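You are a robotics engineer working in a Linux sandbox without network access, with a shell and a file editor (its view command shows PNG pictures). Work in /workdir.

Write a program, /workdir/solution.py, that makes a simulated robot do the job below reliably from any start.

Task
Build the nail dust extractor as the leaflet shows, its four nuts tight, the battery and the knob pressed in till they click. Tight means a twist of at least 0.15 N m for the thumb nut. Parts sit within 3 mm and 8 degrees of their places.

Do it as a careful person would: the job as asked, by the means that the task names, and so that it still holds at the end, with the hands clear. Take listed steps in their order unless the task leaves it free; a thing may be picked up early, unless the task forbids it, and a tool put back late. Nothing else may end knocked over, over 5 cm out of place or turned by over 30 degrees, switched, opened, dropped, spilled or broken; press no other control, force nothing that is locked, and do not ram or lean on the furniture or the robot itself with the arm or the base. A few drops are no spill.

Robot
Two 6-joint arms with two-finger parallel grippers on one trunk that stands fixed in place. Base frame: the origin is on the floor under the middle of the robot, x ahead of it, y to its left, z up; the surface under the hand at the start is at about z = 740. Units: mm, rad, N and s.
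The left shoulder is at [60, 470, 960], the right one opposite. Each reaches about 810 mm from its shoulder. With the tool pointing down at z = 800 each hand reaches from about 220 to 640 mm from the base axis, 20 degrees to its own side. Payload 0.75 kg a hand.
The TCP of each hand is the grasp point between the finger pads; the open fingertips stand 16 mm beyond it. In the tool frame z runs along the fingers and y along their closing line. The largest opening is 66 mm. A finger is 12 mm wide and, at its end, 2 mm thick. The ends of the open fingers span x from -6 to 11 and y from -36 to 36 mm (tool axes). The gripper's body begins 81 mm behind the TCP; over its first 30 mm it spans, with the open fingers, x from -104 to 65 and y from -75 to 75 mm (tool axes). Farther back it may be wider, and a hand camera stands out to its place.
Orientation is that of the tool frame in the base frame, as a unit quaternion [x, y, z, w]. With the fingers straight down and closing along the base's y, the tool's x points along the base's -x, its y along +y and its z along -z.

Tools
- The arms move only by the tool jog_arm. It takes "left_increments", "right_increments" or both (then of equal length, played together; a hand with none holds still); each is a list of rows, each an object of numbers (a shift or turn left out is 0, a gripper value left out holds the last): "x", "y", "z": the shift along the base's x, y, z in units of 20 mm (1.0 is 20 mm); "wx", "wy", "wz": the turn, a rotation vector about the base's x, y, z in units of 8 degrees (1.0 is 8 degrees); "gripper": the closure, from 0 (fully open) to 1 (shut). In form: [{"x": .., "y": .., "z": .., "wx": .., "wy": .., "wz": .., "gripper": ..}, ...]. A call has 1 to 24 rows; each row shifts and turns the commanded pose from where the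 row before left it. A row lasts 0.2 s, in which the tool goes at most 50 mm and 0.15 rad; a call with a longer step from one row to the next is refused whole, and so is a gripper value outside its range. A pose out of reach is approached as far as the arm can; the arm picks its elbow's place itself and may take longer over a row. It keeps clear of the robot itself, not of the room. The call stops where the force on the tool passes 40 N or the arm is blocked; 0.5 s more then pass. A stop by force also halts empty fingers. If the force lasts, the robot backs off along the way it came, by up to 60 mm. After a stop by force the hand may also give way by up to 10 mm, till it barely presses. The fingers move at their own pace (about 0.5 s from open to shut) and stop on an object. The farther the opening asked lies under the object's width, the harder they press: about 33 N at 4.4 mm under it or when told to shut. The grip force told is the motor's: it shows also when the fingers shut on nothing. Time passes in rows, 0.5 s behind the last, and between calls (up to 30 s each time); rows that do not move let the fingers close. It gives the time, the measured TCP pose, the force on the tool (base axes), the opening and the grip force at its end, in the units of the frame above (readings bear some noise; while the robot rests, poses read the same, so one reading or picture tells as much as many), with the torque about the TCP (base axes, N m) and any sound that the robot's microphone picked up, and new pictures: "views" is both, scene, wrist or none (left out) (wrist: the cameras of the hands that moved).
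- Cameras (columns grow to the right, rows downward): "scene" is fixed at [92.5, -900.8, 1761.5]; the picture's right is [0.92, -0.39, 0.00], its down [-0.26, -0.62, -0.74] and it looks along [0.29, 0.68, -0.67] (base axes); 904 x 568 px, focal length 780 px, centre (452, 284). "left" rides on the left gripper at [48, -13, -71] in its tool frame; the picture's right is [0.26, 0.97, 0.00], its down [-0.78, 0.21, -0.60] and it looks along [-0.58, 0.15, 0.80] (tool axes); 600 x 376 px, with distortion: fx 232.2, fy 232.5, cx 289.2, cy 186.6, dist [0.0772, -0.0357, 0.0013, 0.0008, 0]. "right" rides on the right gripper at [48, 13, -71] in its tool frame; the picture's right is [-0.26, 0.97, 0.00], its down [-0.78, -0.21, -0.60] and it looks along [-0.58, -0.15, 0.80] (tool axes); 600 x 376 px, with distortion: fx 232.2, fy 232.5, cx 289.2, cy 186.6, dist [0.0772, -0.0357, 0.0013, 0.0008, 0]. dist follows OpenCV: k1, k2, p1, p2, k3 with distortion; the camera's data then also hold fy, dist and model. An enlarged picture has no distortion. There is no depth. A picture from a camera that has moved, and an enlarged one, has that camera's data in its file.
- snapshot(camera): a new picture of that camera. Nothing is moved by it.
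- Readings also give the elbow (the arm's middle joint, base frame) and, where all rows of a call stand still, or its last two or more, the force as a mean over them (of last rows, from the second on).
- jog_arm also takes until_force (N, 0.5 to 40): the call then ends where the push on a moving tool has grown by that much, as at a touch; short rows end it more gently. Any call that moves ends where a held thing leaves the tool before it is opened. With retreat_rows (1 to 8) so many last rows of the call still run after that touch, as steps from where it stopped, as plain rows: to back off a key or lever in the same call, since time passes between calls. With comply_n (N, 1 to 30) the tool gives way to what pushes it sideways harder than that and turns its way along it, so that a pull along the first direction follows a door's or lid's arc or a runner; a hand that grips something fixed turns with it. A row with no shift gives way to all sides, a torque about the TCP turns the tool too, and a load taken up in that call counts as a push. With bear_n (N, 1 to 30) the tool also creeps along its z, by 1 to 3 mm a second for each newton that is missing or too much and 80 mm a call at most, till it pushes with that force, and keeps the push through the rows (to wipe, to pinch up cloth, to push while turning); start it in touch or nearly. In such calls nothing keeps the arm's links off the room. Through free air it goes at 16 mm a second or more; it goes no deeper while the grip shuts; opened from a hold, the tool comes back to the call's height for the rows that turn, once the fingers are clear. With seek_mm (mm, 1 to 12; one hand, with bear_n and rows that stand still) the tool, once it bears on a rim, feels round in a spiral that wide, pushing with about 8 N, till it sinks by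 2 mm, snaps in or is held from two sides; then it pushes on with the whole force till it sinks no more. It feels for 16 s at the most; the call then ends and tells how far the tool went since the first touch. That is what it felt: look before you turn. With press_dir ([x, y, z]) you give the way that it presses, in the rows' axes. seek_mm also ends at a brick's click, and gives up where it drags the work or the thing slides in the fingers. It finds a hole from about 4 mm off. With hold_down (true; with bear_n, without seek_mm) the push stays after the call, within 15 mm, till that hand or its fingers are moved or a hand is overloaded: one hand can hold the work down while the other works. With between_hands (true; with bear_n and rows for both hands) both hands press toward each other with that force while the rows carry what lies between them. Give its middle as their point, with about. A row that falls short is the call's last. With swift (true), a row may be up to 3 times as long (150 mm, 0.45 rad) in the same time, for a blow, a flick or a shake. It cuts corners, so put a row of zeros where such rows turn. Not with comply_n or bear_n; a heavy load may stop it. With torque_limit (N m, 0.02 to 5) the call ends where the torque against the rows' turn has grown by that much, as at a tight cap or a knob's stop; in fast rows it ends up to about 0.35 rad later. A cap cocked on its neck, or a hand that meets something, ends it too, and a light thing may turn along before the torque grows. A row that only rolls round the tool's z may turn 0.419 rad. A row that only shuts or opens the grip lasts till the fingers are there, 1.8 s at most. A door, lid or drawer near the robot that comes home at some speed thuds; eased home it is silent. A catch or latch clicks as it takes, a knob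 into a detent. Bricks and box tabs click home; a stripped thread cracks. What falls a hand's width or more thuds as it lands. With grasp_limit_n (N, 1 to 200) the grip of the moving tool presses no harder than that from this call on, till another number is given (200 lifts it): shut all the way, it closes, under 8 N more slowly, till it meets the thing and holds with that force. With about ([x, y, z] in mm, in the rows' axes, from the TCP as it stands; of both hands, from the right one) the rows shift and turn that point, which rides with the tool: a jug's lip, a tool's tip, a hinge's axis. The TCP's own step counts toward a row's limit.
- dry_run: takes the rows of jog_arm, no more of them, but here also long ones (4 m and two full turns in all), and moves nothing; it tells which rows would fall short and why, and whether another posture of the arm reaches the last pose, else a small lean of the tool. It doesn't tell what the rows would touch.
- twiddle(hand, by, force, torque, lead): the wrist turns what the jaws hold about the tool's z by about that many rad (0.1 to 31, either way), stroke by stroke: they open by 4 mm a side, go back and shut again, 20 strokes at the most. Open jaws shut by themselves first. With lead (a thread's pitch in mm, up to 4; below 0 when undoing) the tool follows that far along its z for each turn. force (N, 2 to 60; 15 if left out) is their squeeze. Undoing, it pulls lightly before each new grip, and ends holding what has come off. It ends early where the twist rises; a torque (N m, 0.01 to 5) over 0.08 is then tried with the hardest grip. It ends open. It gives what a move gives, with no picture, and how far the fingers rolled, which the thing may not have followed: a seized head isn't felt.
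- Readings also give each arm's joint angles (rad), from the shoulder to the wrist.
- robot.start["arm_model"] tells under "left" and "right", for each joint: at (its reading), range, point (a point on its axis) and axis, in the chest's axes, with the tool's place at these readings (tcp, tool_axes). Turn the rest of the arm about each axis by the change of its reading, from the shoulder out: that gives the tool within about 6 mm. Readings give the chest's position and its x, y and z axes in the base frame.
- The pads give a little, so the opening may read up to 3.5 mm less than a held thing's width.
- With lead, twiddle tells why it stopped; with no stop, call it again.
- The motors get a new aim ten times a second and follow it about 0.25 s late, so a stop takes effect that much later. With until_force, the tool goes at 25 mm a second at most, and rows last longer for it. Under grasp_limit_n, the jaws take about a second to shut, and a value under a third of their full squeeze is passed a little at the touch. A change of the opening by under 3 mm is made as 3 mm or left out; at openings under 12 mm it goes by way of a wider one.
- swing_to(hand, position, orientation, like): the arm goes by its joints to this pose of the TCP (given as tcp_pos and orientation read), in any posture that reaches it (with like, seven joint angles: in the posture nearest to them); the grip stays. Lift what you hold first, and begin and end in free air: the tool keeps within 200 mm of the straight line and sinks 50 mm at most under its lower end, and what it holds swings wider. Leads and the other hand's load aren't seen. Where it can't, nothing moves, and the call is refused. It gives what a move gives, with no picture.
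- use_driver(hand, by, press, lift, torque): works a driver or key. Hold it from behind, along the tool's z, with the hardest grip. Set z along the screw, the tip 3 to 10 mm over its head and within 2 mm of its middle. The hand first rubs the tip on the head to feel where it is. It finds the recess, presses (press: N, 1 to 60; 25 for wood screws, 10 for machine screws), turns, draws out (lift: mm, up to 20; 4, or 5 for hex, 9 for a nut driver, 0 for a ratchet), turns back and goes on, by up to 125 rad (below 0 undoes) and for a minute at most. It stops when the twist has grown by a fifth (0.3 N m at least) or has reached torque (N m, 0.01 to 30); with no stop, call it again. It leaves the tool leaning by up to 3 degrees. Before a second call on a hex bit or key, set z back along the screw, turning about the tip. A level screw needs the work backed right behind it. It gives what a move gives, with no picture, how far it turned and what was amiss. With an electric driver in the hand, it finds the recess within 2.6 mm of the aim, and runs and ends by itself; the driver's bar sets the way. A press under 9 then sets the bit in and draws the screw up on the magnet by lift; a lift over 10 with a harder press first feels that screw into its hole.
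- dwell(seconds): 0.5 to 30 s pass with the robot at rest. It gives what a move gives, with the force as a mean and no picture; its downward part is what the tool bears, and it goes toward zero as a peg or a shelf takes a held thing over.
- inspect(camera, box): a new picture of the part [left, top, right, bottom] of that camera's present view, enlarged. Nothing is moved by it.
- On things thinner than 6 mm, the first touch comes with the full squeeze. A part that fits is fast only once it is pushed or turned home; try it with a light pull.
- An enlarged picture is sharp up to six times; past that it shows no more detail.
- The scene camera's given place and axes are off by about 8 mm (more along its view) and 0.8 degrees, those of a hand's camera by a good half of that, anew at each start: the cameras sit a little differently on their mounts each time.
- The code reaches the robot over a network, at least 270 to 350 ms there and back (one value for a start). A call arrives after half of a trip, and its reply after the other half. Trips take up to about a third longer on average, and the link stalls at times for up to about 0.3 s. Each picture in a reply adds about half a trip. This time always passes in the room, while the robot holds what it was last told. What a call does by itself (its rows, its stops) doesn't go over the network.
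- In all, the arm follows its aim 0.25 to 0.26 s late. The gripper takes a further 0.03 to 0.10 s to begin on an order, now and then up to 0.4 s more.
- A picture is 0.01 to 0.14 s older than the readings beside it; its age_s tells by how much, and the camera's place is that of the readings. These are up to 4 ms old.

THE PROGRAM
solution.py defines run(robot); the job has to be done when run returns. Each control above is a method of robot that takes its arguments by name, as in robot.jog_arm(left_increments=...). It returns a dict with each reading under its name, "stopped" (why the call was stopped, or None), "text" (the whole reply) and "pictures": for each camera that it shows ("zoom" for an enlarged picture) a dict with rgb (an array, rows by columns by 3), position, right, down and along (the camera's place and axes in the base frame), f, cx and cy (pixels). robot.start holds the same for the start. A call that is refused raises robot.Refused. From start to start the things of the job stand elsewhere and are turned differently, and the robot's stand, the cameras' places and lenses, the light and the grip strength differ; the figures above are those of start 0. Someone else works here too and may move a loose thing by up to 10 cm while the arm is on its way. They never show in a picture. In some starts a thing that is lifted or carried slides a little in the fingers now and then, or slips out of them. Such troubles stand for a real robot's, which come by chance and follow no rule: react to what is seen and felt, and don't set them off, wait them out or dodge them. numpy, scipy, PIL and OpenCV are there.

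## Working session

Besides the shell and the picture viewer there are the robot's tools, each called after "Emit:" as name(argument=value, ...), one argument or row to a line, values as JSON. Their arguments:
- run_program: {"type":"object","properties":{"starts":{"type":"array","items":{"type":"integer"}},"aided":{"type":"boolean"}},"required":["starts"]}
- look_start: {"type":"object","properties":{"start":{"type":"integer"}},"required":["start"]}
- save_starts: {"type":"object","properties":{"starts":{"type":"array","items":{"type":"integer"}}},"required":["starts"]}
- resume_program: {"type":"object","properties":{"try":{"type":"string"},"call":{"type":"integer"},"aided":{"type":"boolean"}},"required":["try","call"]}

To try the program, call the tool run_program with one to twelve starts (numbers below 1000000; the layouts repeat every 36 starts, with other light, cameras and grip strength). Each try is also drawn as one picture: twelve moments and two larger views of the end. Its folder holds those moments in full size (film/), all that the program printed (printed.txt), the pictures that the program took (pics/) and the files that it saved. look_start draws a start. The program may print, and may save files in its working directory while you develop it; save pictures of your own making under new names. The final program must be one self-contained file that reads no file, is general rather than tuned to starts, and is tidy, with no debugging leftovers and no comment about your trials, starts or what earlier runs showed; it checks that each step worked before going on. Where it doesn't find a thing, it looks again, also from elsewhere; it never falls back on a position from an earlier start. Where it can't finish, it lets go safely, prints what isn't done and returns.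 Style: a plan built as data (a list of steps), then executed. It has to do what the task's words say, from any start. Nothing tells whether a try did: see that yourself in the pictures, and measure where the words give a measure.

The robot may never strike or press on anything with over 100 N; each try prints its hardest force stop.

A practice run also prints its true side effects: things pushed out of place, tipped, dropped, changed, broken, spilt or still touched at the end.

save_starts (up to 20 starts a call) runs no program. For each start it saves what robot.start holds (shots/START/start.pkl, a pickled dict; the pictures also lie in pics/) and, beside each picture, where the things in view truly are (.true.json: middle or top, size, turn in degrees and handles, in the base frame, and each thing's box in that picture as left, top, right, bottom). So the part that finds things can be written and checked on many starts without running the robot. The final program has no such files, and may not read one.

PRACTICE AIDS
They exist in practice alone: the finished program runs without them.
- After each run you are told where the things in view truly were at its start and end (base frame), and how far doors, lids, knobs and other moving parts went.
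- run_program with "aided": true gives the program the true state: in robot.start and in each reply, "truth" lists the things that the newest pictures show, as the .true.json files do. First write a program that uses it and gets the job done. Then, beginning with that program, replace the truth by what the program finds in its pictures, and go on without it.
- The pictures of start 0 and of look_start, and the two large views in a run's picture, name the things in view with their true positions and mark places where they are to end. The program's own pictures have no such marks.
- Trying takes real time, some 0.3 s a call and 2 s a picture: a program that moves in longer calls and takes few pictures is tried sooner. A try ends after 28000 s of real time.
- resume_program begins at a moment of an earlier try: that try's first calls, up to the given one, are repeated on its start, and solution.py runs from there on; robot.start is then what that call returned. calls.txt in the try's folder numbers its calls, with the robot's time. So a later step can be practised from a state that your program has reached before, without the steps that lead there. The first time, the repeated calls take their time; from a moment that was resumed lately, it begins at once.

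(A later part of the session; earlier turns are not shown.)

```bash
cd /workdir && cat src/a_geometry.py src/b_arm.py
```

```text
import copy
import itertools

import cv2
import numpy as np
from scipy.spatial import ConvexHull
from scipy.spatial.transform import Rotation

TABLE = 740.0
UP = np.array([0.0, 0.0, 1.0])


# ---------------------------------------------------------------- geometry

def spin(vector):
    """Rotation matrix of a rotation vector."""
    return cv2.Rodrigues(np.array(vector, float))[0]


def unspin(matrix):
    """Rotation vector of a rotation matrix."""
    axis = np.array([matrix[2, 1] - matrix[1, 2], matrix[0, 2] - matrix[2, 0], matrix[1, 0] - matrix[0, 1]]) / 2
    sine, cosine = np.linalg.norm(axis), (np.trace(matrix) - 1) / 2
    if cosine < -0.99:
        return Rotation.from_matrix(matrix).as_rotvec()
    return axis * (np.arctan2(sine, cosine) / sine if sine > 1e-9 else 1.0)


def pose(place=(0, 0, 0), axes=None):
    result = np.eye(4)
    result[:3, 3] = place
    if axes is not None:
        result[:3, :3] = axes
    return result


def flat(place, yaw=0.0):
    return pose(place, spin([0, 0, yaw]))


def inverse(a):
    return pose(-a[:3, :3].T @ a[:3, 3], a[:3, :3].T)


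def carry(a, points):
    return np.asarray(points) @ a[:3, :3].T + a[:3, 3]


def shifted(a, shift):
    return pose(shift) @ a


def raised(a, height):
    return shifted(a, height * UP)


def nudged(a, twist, pivot):
    """The pose a, turned by twist[3:] about the pivot and shifted by twist[:3]."""
    turn = spin(twist[3:])
    return pose(pivot - turn @ pivot + twist[:3], turn) @ a


def twist_between(a, b, pivot):
    """The twist about the pivot that takes pose a to pose b."""
    change = b @ inverse(a)
    return np.r_[carry(change, pivot) - pivot, unspin(change[:3, :3])]


def blend(a, b, t):
    turn = unspin(b[:3, :3] @ a[:3, :3].T)
    return pose(a[:3, 3] + t * (b[:3, 3] - a[:3, 3]), spin(t * turn) @ a[:3, :3])


def line_of(a, b, step, turn_step=0.1):
    """Poses along the straight way from a to b, without a."""
    twist = twist_between(a, b, a[:3, 3])
    count = int(max(np.linalg.norm(twist[:3]) / step, np.linalg.norm(twist[3:]) / turn_step)) + 1
    return [blend(a, b, (i + 1) / count) for i in range(count)]


def hand_pose(place, yaw=0.0, lean=0.0):
    """Fingers down, closing across the heading yaw, their tips swung towards that heading by lean."""
    return pose(place, spin([0, 0, yaw]) @ spin([0, -lean, 0]) @ np.diag([-1.0, 1.0, -1.0]))


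def yaw_of(a):
    return np.arctan2(a[1, 0], a[0, 0])


def tilt_of(a):
    return np.arccos(np.clip(a[2, 2], -1, 1))


def is_upright(a):
    return tilt_of(a) < 0.6


def wrapped(angle):
    return (angle + np.pi) % (2 * np.pi) - np.pi


def unit(vector):
    return np.asarray(vector, float) / (np.linalg.norm(vector) + 1e-12)


def heading(vector):
    return np.arctan2(vector[1], vector[0])


def spread(shift, turn):
    """Covariance of a twist with these deviations (mm, degrees), one for all axes or one for each."""
    return np.diag(np.r_[np.broadcast_to(shift, 3), np.radians(np.broadcast_to(turn, 3))] ** 2)


def moved_spread(covariance, offset):
    """A twist's covariance, told about a pivot that lies at this offset from its own."""
    lever = np.eye(6)
    lever[:3, 3:] = np.cross(np.eye(3), offset).T
    return lever @ covariance @ lever.T


def grid(middle, half_x, half_y, step):
    x, y = np.meshgrid(np.arange(-half_x, half_x + 0.1, step), np.arange(-half_y, half_y + 0.1, step))
    return np.c_[x.ravel(), y.ravel(), 0 * x.ravel()] + middle


def compass(count):
    """So many level unit vectors, evenly spread."""
    angles = np.arange(count) * 2 * np.pi / count
    return np.c_[np.cos(angles), np.sin(angles), 0 * angles]


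class Solid:
    """A convex body."""

    def __init__(self, corners):
        self.corners = np.array(corners, float)
        planes = np.unique(ConvexHull(self.corners).equations.round(5), axis=0)
        self.normals, self.levels = planes[:, :3].T, planes[:, 3]

    def distance(self, points):
        return (points @ self.normals + self.levels).max(-1)

    def hides(self, points, eye, grown):
        here, there = points @ self.normals + self.levels - grown, eye @ self.normals + self.levels - grown
        crossing = here / np.where(here == there, 1e-9, here - there)
        enter, leave = np.where(here > 0, crossing, 0).max(-1), np.where(there > 0, crossing, 1).min(-1)
        return (enter < leave) & ~((here > 0) & (there > 0)).any(-1)

    def skin(self, step):
        """Points on its surface, about a step apart."""
        points = []
        for a, b, c in self.corners[ConvexHull(self.corners).simplices]:
            count = int(max(np.linalg.norm([b - a, c - a, c - b], axis=1)) / step * 2) + 1
            points += [a + (i * (b - a) + j * (c - a)) / count for i in range(count + 1) for j in range(count + 1 - i)]
        points = np.array(points)
        return np.vstack([self.corners, points[np.unique(np.floor(points / step), axis=0, return_index=True)[1]]])


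def box(xs, ys, zs):
    return Solid(list(itertools.product(xs, ys, zs)))


class Trouble(Exception):
    """Something that didn't work."""


# ---------------------------------------------------------------- arms

class Chain:
    """Kinematics of one arm: waist, shoulder, elbow, forearm roll, wrist pitch and wrist roll."""
    AXES = np.eye(3)[[2, 1, 1, 2, 1, 2]]
    LINKS = np.array([[0, 0, 0], [59.55, 0, 300], [0, 0, 300], [0, 0, 0], [0, 0, 0], [0, 0, 199.7]])

    def __init__(self, model, chest):
        self.shoulder = carry(chest, model["point"][1])
        self.base = chest[:3, :3]

    def forward(self, q, jacobian=False):
        turn, place = self.base, self.shoulder
        axes, points = np.empty((6, 3)), np.empty((6, 3))
        for j in range(6):
            axes[j], points[j] = turn @ self.AXES[j], place
            turn = turn @ spin(self.AXES[j] * q[j])
            place = place + turn @ self.LINKS[j]
        if jacobian:
            return pose(place, turn), np.vstack([np.cross(axes, place - points).T, axes.T])
        return pose(place, turn)

    def wrist(self, tool):
        """The wrist's place, from the shoulder."""
        return (carry(tool, -self.LINKS[5]) - self.shoulder) @ self.base

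    def solve(self, tool):
        """The elbow-up joint angles for a pose; None where there are none."""
        wrist = self.wrist(tool)
        upper, fore, stretch = np.linalg.norm([self.LINKS[1], self.LINKS[2], wrist], axis=1)
        cosine = (stretch ** 2 - upper ** 2 - fore ** 2) / (2 * upper * fore)
        if abs(cosine) > 1:
            return None
        bend, crank = np.arccos(cosine), np.arctan2(*self.LINKS[1, [0, 2]])
        pitch = np.arctan2(np.hypot(*wrist[:2]), wrist[2]) - np.arctan2(fore * np.sin(bend), upper + fore * cosine)
        rest = (self.base @ spin([0, 0, heading(wrist)]) @ spin([0, pitch + bend, 0])).T @ tool[:3, :3]
        return np.array([heading(wrist), pitch - crank, bend + crank,
                         heading(rest[:, 2]), tilt_of(rest), np.arctan2(rest[2, 1], -rest[2, 0])])


def finger_corners(side):
    """Cuts through a shut finger from its tip to its root, in the tool frame."""
    cuts = [(16, (-1, 9), (0, 1.5)), (-34, (-20, 19), (4.3, 23)), (-50, (-26, 28), (5.8, 26.3)), (-81, (-20, 20), (7, 26.5))]
    return [(x, side * y, z) for z, xs, ys in cuts for x in xs for y in ys]


FINGERS = {side: [Solid(finger_corners(side)[:8]), Solid(finger_corners(side)[4:])] for side in (1, -1)}
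FINGER_SKIN = Solid(finger_corners(1)).skin(5)
BODY_SKIN = np.vstack([solid.skin(14) for solid in (
    box((-30, 30), (-76, 76), (-110, -81)),
    Solid([(x, y, z) for x, z in ((55, -59), (67, -72), (57, -86), (42, -72)) for y in (-24, 24)]),
    Solid([(x, y, z) for x, z in ((-104, -81), (-118, -112), (-75, -146), (-66, -100)) for y in (-24, 24)]))]
    + [box((-32, 32), (-35, 35), (-225, -130)).corners])
FINGERTIP = np.array([4.0, 0, 16])


def hand_skin(gap):
    finger = FINGER_SKIN + [0, gap / 2, 0]
    return np.vstack([finger, finger * [1, -1, 1], BODY_SKIN])


class Arm:
    """One arm with its hand. All poses that it takes and gives are true ones, as far as it is calibrated."""
    LOWEST, HIGHEST = np.array([-1.5, -1.0, 0.4, -1.5, 0.3, -2.95]), np.array([1.5, 1.2, 2.8, 1.5, 2.12, 2.95])
    STIFFNESS = np.array([200, 270, 230, 60, 90, 20])  # N m per rad

    def __init__(self, robot, side):
        start = robot.start
        self.robot, self.side, self.reply = robot, side, start
        self.chain = Chain(start["arm_model"][side], pose(start["chest position"], np.transpose(start["chest axes"])))
        self.lens = start["pictures"][side]
        self.nominal_mount = inverse(self.read_pose()) @ camera_pose(self.lens)
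        self.offsets, self.mount, self.slack = np.zeros(6), np.eye(4), 7.0
        self.command, self.aim = self.read_pose(), self.angles
        self.way, self.trim = np.zeros(6), np.zeros(6)
        self.load, self.grip, self.width = None, None, 0.0
        self.adrift, self.clicked = True, False

    def reading(self, name):
        return self.reply[self.side + "_" + name]

    def read_pose(self):
        return pose(self.reading("tcp_pos"), Rotation.from_quat(self.reading("orientation")).as_matrix())

    @property
    def angles(self):
        return self.chain.solve(self.read_pose())

    @property
    def tool(self):
        return self.chain.forward(self.angles + self.offsets)

    @property
    def target(self):
        """The pose that the tool was last sent to."""
        return self.chain.forward(self.aim + self.offsets)

    @property
    def error(self):
        """The twist from where the tool is to where it was sent."""
        tool = self.tool
        return twist_between(tool, self.target, tool[:3, 3])

    @property
    def gap(self):
        return self.reading("finger_gap")

    @property
    def push(self):
        """The downward force, less the joints' friction on the way down."""
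        return self.reading("ft_force")[2] - 3.5

    @property
    def twist(self):
        """The torque against a clockwise turn about the upright, as the wrist's roll tells it."""
        axis = self.read_pose()[:3, 2]
        return np.dot(self.reading("ft_torque"), axis) / axis[2]

    def posture(self, tool):
        """Motor angles that bring the tool to a pose; None if it is out of reach."""
        q = self.chain.solve(tool)
        if q is None:
            return None
        q = q - self.offsets
        return q if (q > self.LOWEST).all() and (q < self.HIGHEST).all() else None

    def reachable(self, tool):
        q = self.posture(tool)
        if q is None:
            raise Trouble("the way is out of the %s arm's reach" % self.side)
        return q

    def lifted(self, tool, level, reach):
        """The pose raised to a level, and drawn in till the wrist is within this reach."""
        tool = raised(tool, max(0, level - tool[2, 3]))
        wrist = self.chain.wrist(tool)
        excess = np.hypot(*wrist[:2]) - np.sqrt(reach ** 2 - wrist[2] ** 2)
        return shifted(tool, -max(0, excess) * self.chain.base @ unit(wrist * [1, 1, 0]))

    def skin(self):
        """Points on the hand and on what it holds, in the tool frame."""
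        points = hand_skin(self.gap)
        return points if self.load is None else np.vstack([points, carry(self.grip, self.load.kind.skin)])

    def send(self, commands, **options):
        """Plays these commanded poses as rows."""
        rows = []
        for goal in commands:
            for target in line_of(self.command, goal, 48, 0.14):
                twist = twist_between(self.command, target, self.command[:3, 3])
                values = np.r_[twist[:3] / 20, twist[3:] / np.radians(8)]
                rows.append(dict(zip(("x", "y", "z", "wx", "wy", "wz"), values.tolist())))
                self.command = target
        for first in range(0, len(rows), 24):
            self.jog(rows[first:first + 24], **options)

    def jog(self, rows, **options):
        self.reply = self.robot.jog_arm(**{self.side + "_increments": rows}, **options)
        self.clicked |= any(sound in str(self.reply.get("heard")) for sound in ("snap", "click"))
        if self.reply["stopped"]:
            self.command, self.aim, self.adrift = self.read_pose(), self.angles, True
            raise Stopped(self.reply["stopped"])

    def lead(self, q):
        """By how much each joint has to be led for its sag and for its friction, the way it last went."""
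        out = np.hypot(*self.chain.wrist(self.chain.forward(q))[:2])
        sag, friction = np.array([[0, 2.5 - 0.061 * out, -6, 0, 0, 0], [2, 9.7 + 0.0234 * out, 8, 2, 1, 3]])
        return (sag + self.way * friction) / 1000

    def command_for(self, q):
        self.way = np.clip(self.way + (q - self.aim) / 0.0015, -1, 1)
        self.aim = q
        return self.chain.forward(q + self.lead(q) + self.trim)

    def play(self, postures, hold=1):
        commands = [self.command_for(q) for q in postures]
        self.send(commands + commands[-1:] * hold)

    def follow(self, poses, hold=1):
        self.play([self.reachable(tool) for tool in poses], hold)

    def slide(self, goal, step=20.0):
        """A straight move."""
        self.follow(line_of(self.target, goal, step))

    def correct(self, gain, height=True):
        """Trims the next moves by the present error. The wrist takes up the level part, as it has the least friction."""
        joints, axes = ([1, 3, 4, 5], [0, 1, 2, 5]) if height else ([3, 4, 5], [0, 1, 5])
        jacobian = self.chain.forward(self.angles + self.offsets, True)[1]
        self.trim[joints] += gain * np.linalg.solve(jacobian[np.ix_(axes, joints)], self.error[axes])
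        self.trim = np.clip(self.trim, -0.04, 0.04)

    def descend(self, goal, tolerance=0.7):
        """Comes down to a pose through what should be free air, more exactly with each stage."""
        height = self.target[2, 3] - goal[2, 3]
        stages = [stage for stage in (14, 9, 5, 2) if stage < height - 3]
        for stage in stages + [0]:
            self.slide(raised(goal, stage), 6)
            if self.push > 10:
                raise Trouble("something is in the way of the %s hand" % self.side)
            if stage:
                self.correct(0.85 if stage == stages[0] else 0.5, stage > 3)
        for _ in range(3):
            error = self.error
            if np.hypot(*error[:2]) > tolerance or abs(error[5]) > tolerance / 75:
                self.correct(0.6, False)
                self.play([self.aim], 0)

    def sink(self, height, step, force):
        """Goes straight down step by step; tells whether it got to the height before it pushed with the force."""
        while self.tool[2, 3] > height:
            if self.push > force or self.error[2] < -8 - 2 * force:
                return False
            self.follow([raised(self.target, -min(step, max(1, self.tool[2, 3] - height + 0.5)))])
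        return True

    def bear(self, force):
        """Pushes straight down with the fingertips, from the height that they have got to."""
        self.aim = self.reachable(raised(self.target, -max(0, self.error[2])))
        tool, jacobian = self.chain.forward(self.aim + self.offsets, True)
        torques = -force * np.r_[UP, np.cross(tool[:3, :3] @ FINGERTIP, UP)] @ jacobian / 1000
        self.send([self.chain.forward(self.aim + self.lead(self.aim) + self.trim + torques / self.STIFFNESS)] * 2)

    def rise(self, height):
        """Goes straight up, by as much of this height as the reach allows."""
        start = raised(self.target, max(0, -self.error[2]))
        poses = itertools.takewhile(lambda tool: self.posture(tool) is not None, line_of(start, raised(start, height), 7))
        self.play([self.posture(tool) for tool in poses] or [self.aim])

    def relieve(self):
        """Ends the push without lifting."""
        q = self.posture(raised(self.target, max(0, -self.error[2])))
        self.aim = self.aim if q is None else q
        self.play([self.aim], 0)

    def anchor(self):
        """Makes the commanded pose known exactly. Free air only."""
        goal = self.chain.forward(self.aim + self.lead(self.aim))
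        self.reply = self.robot.swing_to(hand=self.side, position=goal[:3, 3].tolist(),
                                         orientation=Rotation.from_matrix(goal[:3, :3]).as_quat().tolist(),
                                         like=list(self.reading("joint angles")))
        self.command, self.adrift = goal, False

    def open_to(self, gap, **options):
        self.jog([{"gripper": float(np.clip(1 - gap / 66, 0, 1))}], **options)

    def camera(self, tool):
        return tool @ self.nominal_mount @ self.mount

    def view_of(self, picture):
        q = self.chain.solve(camera_pose(picture) @ inverse(self.nominal_mount))
        tool = self.chain.forward(q + self.offsets)
        view = View(picture, self.camera(tool))
        view.tool, view.angles = tool, q
        view.covers = [(solid, tool @ pose([0, side * self.gap / 2, 0]), self.slack)
                       for side in (1, -1) for solid in FINGERS[side]]
        view.load = [(solid, tool @ self.grip, 1.0) for solid in self.load.kind.shape.solids] if self.load else []
        return view

    def look(self):
        return self.view_of(self.robot.snapshot(camera=self.side)["pictures"][self.side])

    def zoom(self, points, margin=6):
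        """An enlarged picture of the place that these points span."""
        pixels = View(self.lens, self.camera(self.tool)).project(np.asarray(points, float))
        size = np.array(self.lens["rgb"].shape[1::-1])
        low, high = np.clip(pixels.min(0) - margin, 0, size - 30), np.clip(pixels.max(0) + margin, 30, size)
        box_ = [int(value) for value in (*low, *np.maximum(high, low + 30))]
        return self.view_of(self.robot.inspect(camera=self.side, box=box_)["pictures"]["zoom"])


class Stopped(Trouble):
    """A move that the robot cut short."""
```

```bash
cd /workdir && cat src/c_vision.py src/d_parts.py
```

```text
# ---------------------------------------------------------------- pictures

LIGHT = np.array([1, 1, 1]) / 3
BLUE, TEAL, GREEN = np.array([-0.7, 0, 0.7]), np.array([-0.9, 0.45, 0.45]), np.array([-0.5, 1, -0.5])
RED, YELLOW = np.array([1.6, -0.8, -0.8]), np.array([2.0, 2.0, -4.0])


def camera_pose(picture):
    axes = np.column_stack([picture["right"], picture["down"], picture["along"]])
    return pose(picture["position"], Rotation.from_matrix(axes).as_matrix())


class View:
    """A picture with the place that it was taken from, and the solids that stand in its way."""

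    def __init__(self, picture, place):
        self.rgb, self.pose = picture["rgb"], place
        self.height, self.width = self.rgb.shape[:2]
        self.focal = np.array([picture["f"], picture.get("fy", picture["f"])])
        self.centre = np.array([picture["cx"], picture["cy"]]) - 0.5
        self.lens = np.array(picture["dist"], float) if "dist" in picture else None
        self.tone = np.log(self.rgb.astype(np.float32) + 12)
        self.tool, self.angles, self.covers, self.tinted = None, None, [], True

    @property
    def eye(self):
        return self.pose[:3, 3]

    def depth(self, points):
        return (points - self.eye) @ self.pose[:3, 2]

    def project(self, points):
        local = (points - self.eye) @ self.pose[:3, :3]
        ray = local[..., :2] / np.maximum(local[..., 2:], 1)
        if self.lens is not None:
            k1, k2, p1, p2 = self.lens[:4]
            x, y = ray[..., 0], ray[..., 1]
            r = np.minimum(x * x + y * y, 2.2)
            gain = 1 + k1 * r + k2 * r * r
            ray = np.stack([x * gain + 2 * p1 * x * y + p2 * (r + 2 * x * x),
                            y * gain + p1 * (r + 2 * y * y) + 2 * p2 * x * y], -1)
        return ray * self.focal + self.centre

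    def rays(self, pixels):
        ray = (np.reshape(pixels, (-1, 1, 2)) - self.centre) / self.focal
        if self.lens is not None:
            ray = cv2.undistortPoints(ray, np.eye(3), self.lens)
        return np.c_[ray.reshape(-1, 2), np.ones(len(ray))] @ self.pose[:3, :3].T

    def on_level(self, pixels, z):
        rays = self.rays(pixels)
        return self.eye + rays * ((z - self.eye[2]) / np.minimum(rays[:, 2:], -1e-3))

    def sample(self, image, pixels):
        pixels = pixels.astype(np.float32)
        return cv2.remap(image, pixels[..., 0], pixels[..., 1], cv2.INTER_LINEAR, borderMode=cv2.BORDER_REPLICATE)

    def frames(self, pixels):
        x, y = pixels[..., 0], pixels[..., 1]
        return (x > 2) & (x < self.width - 3) & (y > 2) & (y < self.height - 3)

    def shows(self, points):
        """Which points lie in the picture with nothing in front of them."""
        shown = self.frames(self.project(points)) & (self.depth(points) > 20)
        for solid, place, grown in self.covers:
            back = inverse(place)
            shown &= ~solid.hides(carry(back, points), carry(back, self.eye), grown)
        return shown

    def behind(self, solids):
        """The same view, with these placed solids known to stand in its way."""
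        view = copy.copy(self)
        view.covers = self.covers + [(solid, place, 1.0) for solid, place in solids]
        return view

    def table_mask(self):
        """Which pixels show the table, or what stands on it."""
        pixels = np.stack(np.meshgrid(np.arange(3, self.width, 4), np.arange(3, self.height, 4)), -1)
        shown = self.shows(self.on_level(pixels, TABLE + 20)).reshape(pixels.shape[:2]).astype(np.uint8)
        return cv2.resize(shown, (self.width, self.height), interpolation=cv2.INTER_NEAREST)

    def patches(self):
        """The colour's name, the middle pixel and the area (square mm) of each coloured patch."""
        tone, table = cv2.GaussianBlur(self.tone, (0, 0), 1.0), self.table_mask() > 0
        light, hues = tone.mean(-1), -np.diff(tone, axis=-1)
        bright = table & (light >= np.percentile(light[table], 60)) & (light < 5.55) & (np.abs(hues).max(-1) < 0.12)
        red, yellow = np.moveaxis(hues - (np.median(hues[bright], 0) if bright.any() else 0), -1, 0)
        dark = light < np.percentile(light[table], 80) - 0.95
        yellower = yellow - cv2.morphologyEx(yellow, cv2.MORPH_OPEN, np.ones((21, 21), np.uint8))
        masks = {"blue": (red < -0.2) & (yellow < -0.19), "teal": (red < -0.2) & (np.abs(yellow) < 0.15),
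                 "copper": (red > 0.1) & (yellow > 0.025) & ~dark, "pink": (red > 0.18) & (yellow < 0.01) & ~dark,
                 "cream": (yellower > 0.042) & (yellow > 0.03) & (np.abs(red - 0.02) < 0.05) & ~dark,
                 "black": cv2.morphologyEx(np.uint8(dark), cv2.MORPH_OPEN, np.ones((11, 11), np.uint8)) > 0}
        for colour, mask in masks.items():
            _, _, sizes, middles = cv2.connectedComponentsWithStats(np.uint8(mask & table))
            for count, middle in zip(sizes[1:, 4], middles[1:]):
                a, b, c = self.on_level(middle + np.array([[0, 0], [1, 0], [0, 1]]), TABLE + 12)
                yield colour, middle, count * np.linalg.norm(np.cross(b - a, c - a))

    def edge_maps(self, slack):
        """For each of eight directions, how strong an edge runs within slack pixels."""
        tone = cv2.GaussianBlur(self.tone, (0, 0), 0.9)
        dx, dy = cv2.Sobel(tone, cv2.CV_32F, 1, 0) / 4, cv2.Sobel(tone, cv2.CV_32F, 0, 1) / 4
        steps = np.array([contrast(dx * x + dy * y) for x, y, _ in compass(16)[:8].astype(np.float32)])
        steps *= steps > 0.9 * steps.max(0)
        disc = cv2.getStructuringElement(cv2.MORPH_ELLIPSE, (2 * slack + 1,) * 2)
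        return np.array([cv2.GaussianBlur(cv2.dilate(s * s / (s * s + 0.005), disc), (0, 0), slack * 0.7) for s in steps])


def contrast(step):
    """Size of a step in log colour, with a change of hue counted more than one of brightness."""
    grey = step.mean(-1)
    return np.sqrt(grey ** 2 + 2 * ((step - grey[..., None]) ** 2).sum(-1))


def edge_rows(points, along, towards=(0, 0, 0), tint=(0, 0, 0)):
    """Edge points with their direction, one of their sides, and the tint that this side has more of (if known)."""
    return np.hstack([np.broadcast_to(column, (len(points), 3)) for column in (points, along, towards, tint)])


class Shape:
    """The edges of a part in its own frame, and its solids."""

    def __init__(self, step):
        self.step = step
        self.edges = self.near_edges = np.zeros((0, 12))
        self.solids, self.drums, self.blocks = [], [], []

    def points_between(self, a, b):
        a, b = np.array(a, float), np.array(b, float)
        count = max(2, int(np.linalg.norm(b - a) / self.step))
        return a + (np.arange(count)[:, None] + 0.5) / count * (b - a), unit(b - a)

    def line(self, a, b, *side):
        self.edges = np.vstack([self.edges, edge_rows(*self.points_between(a, b), *side)])

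    def rectangle(self, xs, ys, z, tint=(0, 0, 0), corner=0.0):
        """The inside has more of the tint."""
        for x, inwards in zip(xs, (1, -1)):
            self.line((x, ys[0] + corner, z), (x, ys[1] - corner, z), (inwards, 0, 0), tint)
        for y, inwards in zip(ys, (1, -1)):
            self.line((xs[0] + corner, y, z), (xs[1] - corner, y, z), (0, inwards, 0), tint)

    def rim(self, x, y, z, radius, tint):
        out = compass(max(12, int(2 * np.pi * radius / self.step)))
        return edge_rows([x, y, z] + radius * out, np.cross(UP, out), -out, tint)

    def circle(self, x, y, z, radius, tint=(0, 0, 0)):
        self.edges = np.vstack([self.edges, self.rim(x, y, z, radius, tint)])

    def lips(self, *rectangle):
        """The inner edges of a rim, which are sharp only where one looks over the rim."""
        count = len(self.edges)
        self.rectangle(*rectangle)
        self.edges, self.near_edges = self.edges[:count], self.edges[count:]

    def drum(self, x, y, radius, heights, tint=None):
        """An upright cylinder; without a tint, only its flanks count as edges."""
        self.drums.append((x, y, radius, heights, tint))
        self.solids.append(Solid([[x, y, z] + radius * out for z in np.subtract(heights, (0, 0.5)) for out in compass(12)]))

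    def block(self, half_x, half_y, heights, rounding, corner, tint, levels=(-1, 1)):
        """A box whose level edges and upright corners are rounded; levels tells if its foot and its top count."""
        half = np.array([half_x, half_y, (heights[1] - heights[0]) / 2])
        self.blocks.append((np.mean(heights) * UP, half, (rounding, rounding, corner), tint, levels))
        self.solids.append(box((-half_x, half_x), (-half_y, half_y), np.subtract(heights, (0, 0.5))))

    def drum_outline(self, eye, x, y, radius, heights, tint):
        away = np.r_[eye[:2] - [x, y], 0]
        ratio = radius / (np.linalg.norm(away) + 1e-9)
        for side in (1, -1) if ratio < 0.7 else ():
            out = unit(away) * ratio + side * np.cross(UP, unit(away)) * np.sqrt(1 - ratio ** 2)
            ends = [[x, y, z] + radius * out for z in heights]
            yield edge_rows(*self.points_between(*ends), -out, (0, 0, 0) if tint is None else tint)
        for z, outwards in zip(heights, (-1, 1)) if tint is not None else ():
            rows = self.rim(x, y, z, radius, tint)
            flank_seen = ((eye - rows[:, :3]) * rows[:, 6:9]).sum(1) < 0
            yield rows[flank_seen != ((eye[2] - z) * outwards > 0)]

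    def block_outline(self, eye, middle, half, roundings, tint, levels):
        for axis, others in enumerate(([1, 2], [0, 2], [0, 1])):
            along, rounding = np.eye(3)[axis], roundings[axis]
            length = half[axis] - roundings[2 if axis < 2 else 0]
            for signs in itertools.product((1, -1), levels if axis < 2 else (1, -1)):
                corner = np.zeros(3)
                corner[others] = (half[others] - rounding) * signs
                sight = (eye - middle - corner) * (1 - along)
                out = unit(np.cross(along, sight))
                out = out * np.sign(out @ corner) + sight * rounding / (sight @ sight)
                if (out[others] * signs > 0).all():
                    ends = [middle + corner + rounding * out + end * length * along for end in (-1, 1)]
                    yield edge_rows(*self.points_between(*ends), -out, tint)

    def visible(self, eye):
        """The edge rows that can be seen from the eye."""
        near = self.near_edges[((eye - self.near_edges[:, :3]) * self.near_edges[:, 6:9]).sum(1) < 0.05 * eye[2]]
        edges = np.vstack([self.edges, near, *(rows for drum in self.drums for rows in self.drum_outline(eye, *drum))])
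        for solid in self.solids:
            edges = edges[~solid.hides(edges[:, :3], eye, -0.3)]
        return np.vstack([edges, *(rows for block in self.blocks for rows in self.block_outline(eye, *block))])


def edge_pixels(view, shape, place):
    """Points, pixels, normals and tint steps of a shape's edges that the view shows."""
    edges = shape.visible(carry(inverse(place), view.eye))
    edges = edges[view.shows(carry(place, edges[:, :3]))]
    points = carry(place, edges[:, :3])
    pixels = view.project(points)
    along = view.project(points + 0.3 * edges[:, 3:6] @ place[:3, :3].T) - pixels
    normals = along[:, ::-1] * [-1, 1] / (np.linalg.norm(along, axis=1)[:, None] + 1e-9)
    towards = view.project(points + 0.3 * edges[:, 6:9] @ place[:3, :3].T) - pixels
    return points, pixels, normals, edges[:, 9:] * np.sign((towards * normals).sum(1))[:, None]


def edge_candidates(view, pixels, normals, tints, reach, stride):
    """Offsets and weights of the picture's edges along each normal."""
    offsets = np.arange(-reach - 2, reach + 3) * stride
    across = pixels[:, None] + normals[:, None] * offsets[None, :, None]
    along = (normals[:, ::-1] * [1, -1])[:, None]
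    profile = sum(view.sample(view.tone, across + k * along) for k in (-3, -1.5, 0, 1.5, 3)) / 5
    step = profile[:, 2:] - profile[:, :-2]
    size = np.where(tints.any(1)[:, None] & view.tinted, (step * tints[:, None]).sum(2), contrast(step))
    before, here, after = size[:, :-2], size[:, 1:-1], size[:, 2:]
    peak = (here > before) & (here >= after) & (here > 0) & view.frames(across[:, 2:-2])
    fraction = 0.5 * (before - after) / np.minimum(before - 2 * here + after, -1e-9)
    return offsets[2:-2] + peak * fraction * stride, peak * (here ** 2 / (here ** 2 + 0.06 ** 2)) ** 1.5


class Fit:
    """A shape's pose as its edges in some views tell it, given a guess and that guess's covariance."""
    WIDE, NEAR, FINE = (9, 7, 5, 3.5, 2.5, 1.7, 1.2, 1), (4, 3, 2, 1.4, 1), (2, 1.4, 1)

    def __init__(self, views, shape, guess, covariance, blurs=NEAR, start=None, stride=1.0):
        self.pose = guess if start is None else start
        pivot = guess[:3, 3]
        self.support, self.count, self.information = 0.0, 0, np.zeros((6, 6))
        prior = np.linalg.inv(covariance)
        for blur in np.multiply(blurs, stride):
            slopes, offsets, weights = [], [], []
            for view in views:
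                points, pixels, normals, tints = edge_pixels(view, shape, self.pose)
                if len(points):
                    push = np.stack([((view.project(points + 0.05 * axis) - pixels) * normals).sum(1) / 0.05
                                     for axis in np.eye(3)], 1)
                    slopes.append(np.c_[push, np.cross(points - pivot, push)])
                    found = edge_candidates(view, pixels, normals, tints, int(2.5 * blur / stride) + 2, stride)
                    offsets.append(found[0])
                    weights.append(found[1])
            if not slopes:
                self.support, self.count = 0.0, 0
                break
            slopes, offsets, weights = np.vstack(slopes), np.vstack(offsets), np.vstack(weights)
            so_far, twist = twist_between(guess, self.pose, pivot), np.zeros(6)
            for _ in range(4):
                likely = weights * np.exp(-0.5 * ((offsets - (slopes @ twist)[:, None]) / blur) ** 2)
                total = likely.sum(1)
                trust = 0.3 * total / (total + 0.15) / blur ** 2
                aim = (likely * offsets).sum(1) / (total + 1e-9)
                self.information = slopes.T @ (slopes * trust[:, None])
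                twist = np.linalg.solve(self.information + prior, slopes.T @ (trust * aim) - prior @ so_far)
            self.pose = nudged(self.pose, twist, pivot)
            self.support, self.count = likely.max(1).sum(), len(likely)
        self.covariance = np.linalg.inv(self.information + prior)

    @property
    def quality(self):
        return self.support / (self.count + 5)


def search(views, shape, places, yaws, keep=5, slack=2, stance=np.eye(4)):
    """The poses among these places and yaws at which the shape's edges best meet the pictures' edges, with scores."""
    scores, counts = np.zeros((2, len(yaws), len(places)))
    middle = places.mean(0)
    for view in views:
        maps, mask = view.edge_maps(slack), view.table_mask()
        for i, yaw in enumerate(yaws):
            turned = flat((0, 0, 0), yaw) @ stance
            edges = shape.visible(carry(inverse(turned), view.eye - middle))
            edges = edges[::len(edges) // 120 + 1]
            points = places[:, None] + carry(turned, edges[:, :3])
            pixels = view.project(points)
            along = view.project(points + edges[:, 3:6] @ turned[:3, :3].T) - pixels
            bins = np.rint(np.arctan2(along[..., 0], -along[..., 1]) * 8 / np.pi).astype(int) % 8
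            framed = view.frames(pixels)
            x, y = (np.rint(pixels) * framed[..., None]).astype(int).transpose(2, 0, 1)
            shown = framed * mask[y, x]
            scores[i] += (maps[bins, y, x] * shown).mean(1)
            counts[i] += shown.mean(1)
    scores /= counts + 0.3
    best = []
    for _ in range(keep):
        i, j = np.unravel_index(scores.argmax(), scores.shape)
        best.append((scores[i, j], flat(places[j], yaws[i]) @ stance))
        near = np.linalg.norm(places - places[j], axis=1) < 3 * shape.step
        scores[np.ix_(np.abs(wrapped(yaws - yaws[i])) < 0.2, near)] = -1
    return best


# ---------------------------------------------------------------- the parts (mm); each stands on its origin

WALL_TOP, FLOOR, DECK, POST_TOP = 77.7, 8.5, 46.1, 88.5
POSTS = [(52.5, 52.5), (52.5, -52.5), (-52.5, 52.5), (-52.5, -52.5)]


def housing_shape():
    """The origin is under the middle of the posts; x points to the back, y to the left."""
    s = Shape(4)
    s.rectangle((-81.9, 132.1), (-81.9, 81.9), WALL_TOP)
    s.rectangle((-78.2, 78.2), (-78.2, 78.2), WALL_TOP, -LIGHT)
    s.rectangle((-78.2, 78.2), (-78.2, 78.2), FLOOR)
    s.rectangle((-81.9, 132.1), (-134.1, -81.9), DECK)
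    s.rectangle((25.1, 93.8), (-125.2, -90.6), DECK, -LIGHT)
    s.rectangle((25.1, 93.8), (-125.2, -90.6), DECK - 24.4)
    s.line((-81.9, -134.1, 6), (132.1, -134.1, 6))
    s.line((-81.9, -134.1, 6), (-81.9, -81.9, 6))
    for y, top in ((-134.1, DECK), (-81.9, DECK), (81.9, WALL_TOP)):
        s.line((-81.9, y, 6), (-81.9, y, top))
    s.solids = [box(xs, ys, (0, top)) for xs, ys, top in (
        ((-82, -78), (-82, 82), WALL_TOP), ((78, 132), (-82, 82), WALL_TOP), ((-82, 132), (78, 82), WALL_TOP),
        ((-82, 132), (-82, -78), WALL_TOP), ((-82, 25), (-134, -80), DECK), ((94, 132), (-134, -80), DECK),
        ((-82, 132), (-134, -125.2), DECK), ((-82, 132), (-90.6, -80), DECK), ((-80, 80), (-80, 80), FLOOR))]
    for x, y in POSTS:
        s.drum(x, y, 2.35, (FLOOR + 3, POST_TOP - 2))
    for y in (50, -50):
        s.drum(105, y, 3.8, (WALL_TOP + 1, 86))
    s.drum(-42, -108, 2.85, (DECK + 1, 54))
    return s


def mat_shape(half_x, pins, rails):
    s = Shape(6)
    s.rectangle((-half_x, half_x), (-145, 145), 8, -LIGHT, 10)
    s.solids = [box((-half_x - 1, half_x + 1), (-146, 146), (0, 6))]
    s.solids += [box((x - 2.5, x + 2.5), (y - 2.5, y + 2.5), (6, 12)) for x, y in pins]
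    s.solids += [box((-20, 130), (y - 4.5, y + 4.5), (6, 15.5)) for y in rails]
    return s


def ring_shape(radius, tint):
    s = Shape(0.8)
    s.drum(0, 0, radius, (0.35, 9.45), tint)
    s.circle(0, 0, 9.2, 2.82, -LIGHT)
    return s


def nut_shape():
    s = Shape(1.2)
    s.drum(0, 0, 11.0, (4.2, 13.5), RED)
    s.circle(0, 0, 14, 3.5, -LIGHT)
    s.circle(0, 0, 14, 10.6)
    s.circle(0, 0, 0, 3.3, -LIGHT)
    return s


def knob_shape():
    s = Shape(1.2)
    s.drum(0, 0, 10.97, (0, 14.6), RED)
    s.circle(0, 0, 16, 9.6)
    s.circle(0, 0, 0, 3.3, -LIGHT)
    return s


def fan_shape():
    s = Shape(3)
    s.block(60, 60, (0, 25), 0.1, 6, -LIGHT)
    s.rectangle((-60, 60), (-60, 60), 25, corner=7)
    s.circle(0, 0, 25, 55.7)
    s.circle(0, 0, 25.6, 14.1, LIGHT)
    for x, y in POSTS:
        s.circle(x, y, 24.3, 2.8, -LIGHT)
    return s


def frame_shape():
    """Its bar and its pockets run along x."""
    s = Shape(3)
    for side in (1, -1):
        s.line((side * 60, -44, 11.5), (side * 60, 44, 11.5))
        s.line((-40, side * 8.55, 11.5), (40, side * 8.55, 11.5), (0, -side, 0), LIGHT)
        s.line((-40, side * 45.4, 11.5), (40, side * 45.4, 11.5))
        for end in (1, -1):
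            s.line((end * 41.5, side * 10, 11.5), (end * 41.5, side * 42, 11.5))
            s.line((end * 3, side * 12, 2), (end * 3, side * 40, 2), (-end, 0, 0), LIGHT)
            s.line((end * 36.1, side * 12, 2), (end * 36.1, side * 40, 2), (end, 0, 0), LIGHT)
        s.solids += [box((side * 41.5, side * 60), (-60, 60), (0, 11.4)), box((-42, 42), (side * 45, side * 47), (0, 11.4))]
    s.solids.append(box((-42, 42), (-8.5, 8.5), (0, 11.4)))
    for x, y in POSTS:
        s.drum(x, y, 6, (13, 22.6))
        s.circle(x, y, 23, 5.9, LIGHT)
        s.circle(x, y, 22.6, 2.8, -LIGHT)
    return s


def cassette_shape():
    s = Shape(2)
    s.block(40.65, 17.7, (0, 20), 0.5, 1.5, TEAL)
    s.lips((-39.2, 39.2), (-16.2, 16.2), 19.55, -TEAL, 2)
    return s


def grille_shape():
    """Its slots run along x."""
    s = Shape(3)
    s.rectangle((-77.2, 77.2), (-77.2, 77.2), 1.3, corner=6)
    for y in range(-40, 41, 10):
        for xs in ((11.5, 60.6), (-60.6, -11.5)):
            s.rectangle(xs, (y - 2.3, y + 2.3), 1.3, -LIGHT, 1.3)
    for x, y in POSTS:
        s.circle(x, y, 1.3, 2.5, -LIGHT)
    s.drum(0, 0, 8, (1.5, 14.4), RED)
    s.solids.append(box((-77, 77), (-77, 77), (0, 1.3)))
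    return s


def battery_shape():
    s = Shape(2)
    s.block(33.9, 16.8, (0, 42), 2.5, 2.5, -LIGHT)
    for x in (-7, 0, 7):
        s.rectangle((x - 2.5, x + 2.5), (-9.5, 9.5), 42, GREEN, 1)
    return s


def rest_shape():
    s = Shape(3)
    s.block(76.3, 23.2, (0, 12), 0.5, 8, RED, levels=(-1,))
    s.block(76.1, 23.1, (12, 30), 7.5, 7.5, RED, levels=(1,))
    for x in (50, -50):
        s.circle(x, 0, 0, 4.6, -LIGHT)
    return s


class Kind:
    """A sort of part.

    turns: in how many headings it fits (0: in any).
    hold: the width of what the fingers hold, and from which height to which they may hold it.
    squeeze: the force to hold it with. handle: it is held by something round.
    colour: the name of the colour that gives it away. topples: how many of its ways to lie are looked for.
    """

    def __init__(self, name, shape, size, turns, hold, squeeze, colour, handle=False, topples=0):
        self.name, self.shape, self.size, self.turns = name, shape, np.array(size, float), turns
        self.width, self.lowest, self.highest = hold
        self.squeeze, self.colour, self.handle = squeeze, colour, handle or not turns
        self.middle = size[2] / 2 * UP
        self.radius = np.hypot(*size[:2]) / 2 if turns else size[0] / 2
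        self.corners = np.vstack([solid.corners for solid in shape.solids])
        self.skin = Solid(self.corners).skin(max(6.0, self.radius / 5))
        falls = [(0, 0, 0), (0, np.pi / 2, 0), (0, np.pi, 0), (np.pi / 2, 0, 0)][:topples + 1]
        self.stances = [self.standing(spin(fall)) for fall in falls]

    def standing(self, turn):
        """Its pose when it lies turned so, with its middle over the origin."""
        return pose(np.abs(turn[2]) @ self.size / 2 * UP - turn @ self.middle, turn)

    def alike(self, place):
        """The poses that look like this one."""
        count = self.turns or 24
        return [place @ flat((0, 0, 0), i * 2 * np.pi / count) for i in range(count)]


DAMPER = Kind("damper", ring_shape(7.49, BLUE), (15, 15, 10), 0, (15, 1.8, 10), 8, "blue", topples=1)
SPACER = Kind("spacer", ring_shape(6.03, YELLOW), (12, 12, 10), 0, (12, 1.8, 10), 15, "cream", topples=1)
FAN = Kind("fan", fan_shape(), (120, 120, 25), 4, (40, 17, 25.6), 30, "black", handle=True)
FRAME = Kind("frame", frame_shape(), (120, 120, 23), 2, (17, 3.5, 11.5), 30, None)
CASSETTE = Kind("cassette", cassette_shape(), (81.3, 35.4, 20), 2, (35.4, 11.5, 20), 15, "teal", topples=3)
GRILLE = Kind("grille", grille_shape(), (154, 154, 15), 2, (16, 4, 15), 30, None, handle=True)
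NUT = Kind("nut", nut_shape(), (22, 22, 14), 0, (22, 4.5, 14), 15, "copper", topples=2)
KNOB = Kind("knob", knob_shape(), (22, 22, 16), 0, (22, 5, 14.6), 20, "copper", topples=2)
BATTERY = Kind("battery", battery_shape(), (68, 34, 42), 2, (34, 33.5, 39.5), 30, "black", topples=3)
REST = Kind("wrist rest", rest_shape(), (152, 46, 30), 2, (46, 5, 24), 20, "pink", topples=3)
HOUSING = housing_shape()
MATS = [(mat_shape(135.5, itertools.product((-66, -112), (-105.6, -35.2, 35.2, 105.6)), ()), (-20, 280, 0)),
        (mat_shape(143, (), (21.5, 96.5)), (-10, -285, 0))]
KIT = {REST: 1, CASSETTE: 2, FAN: 1, BATTERY: 1, GRILLE: 1, FRAME: 1, NUT: 4, KNOB: 1, DAMPER: 4, SPACER: 4}
PATCH_AREAS = {"blue": (60, 500), "cream": (50, 350), "copper": (70, 1000), "teal": (300, 5000),
               "pink": (1500, 15000), "black": (1200, 25000)}


class Thing:
    """A part that has been found."""

    def __init__(self, kind, place, covariance):
        self.kind, self.pose, self.covariance = kind, place, covariance
        self.seated = False

    @property
    def middle(self):
        return carry(self.pose, self.kind.middle)
```

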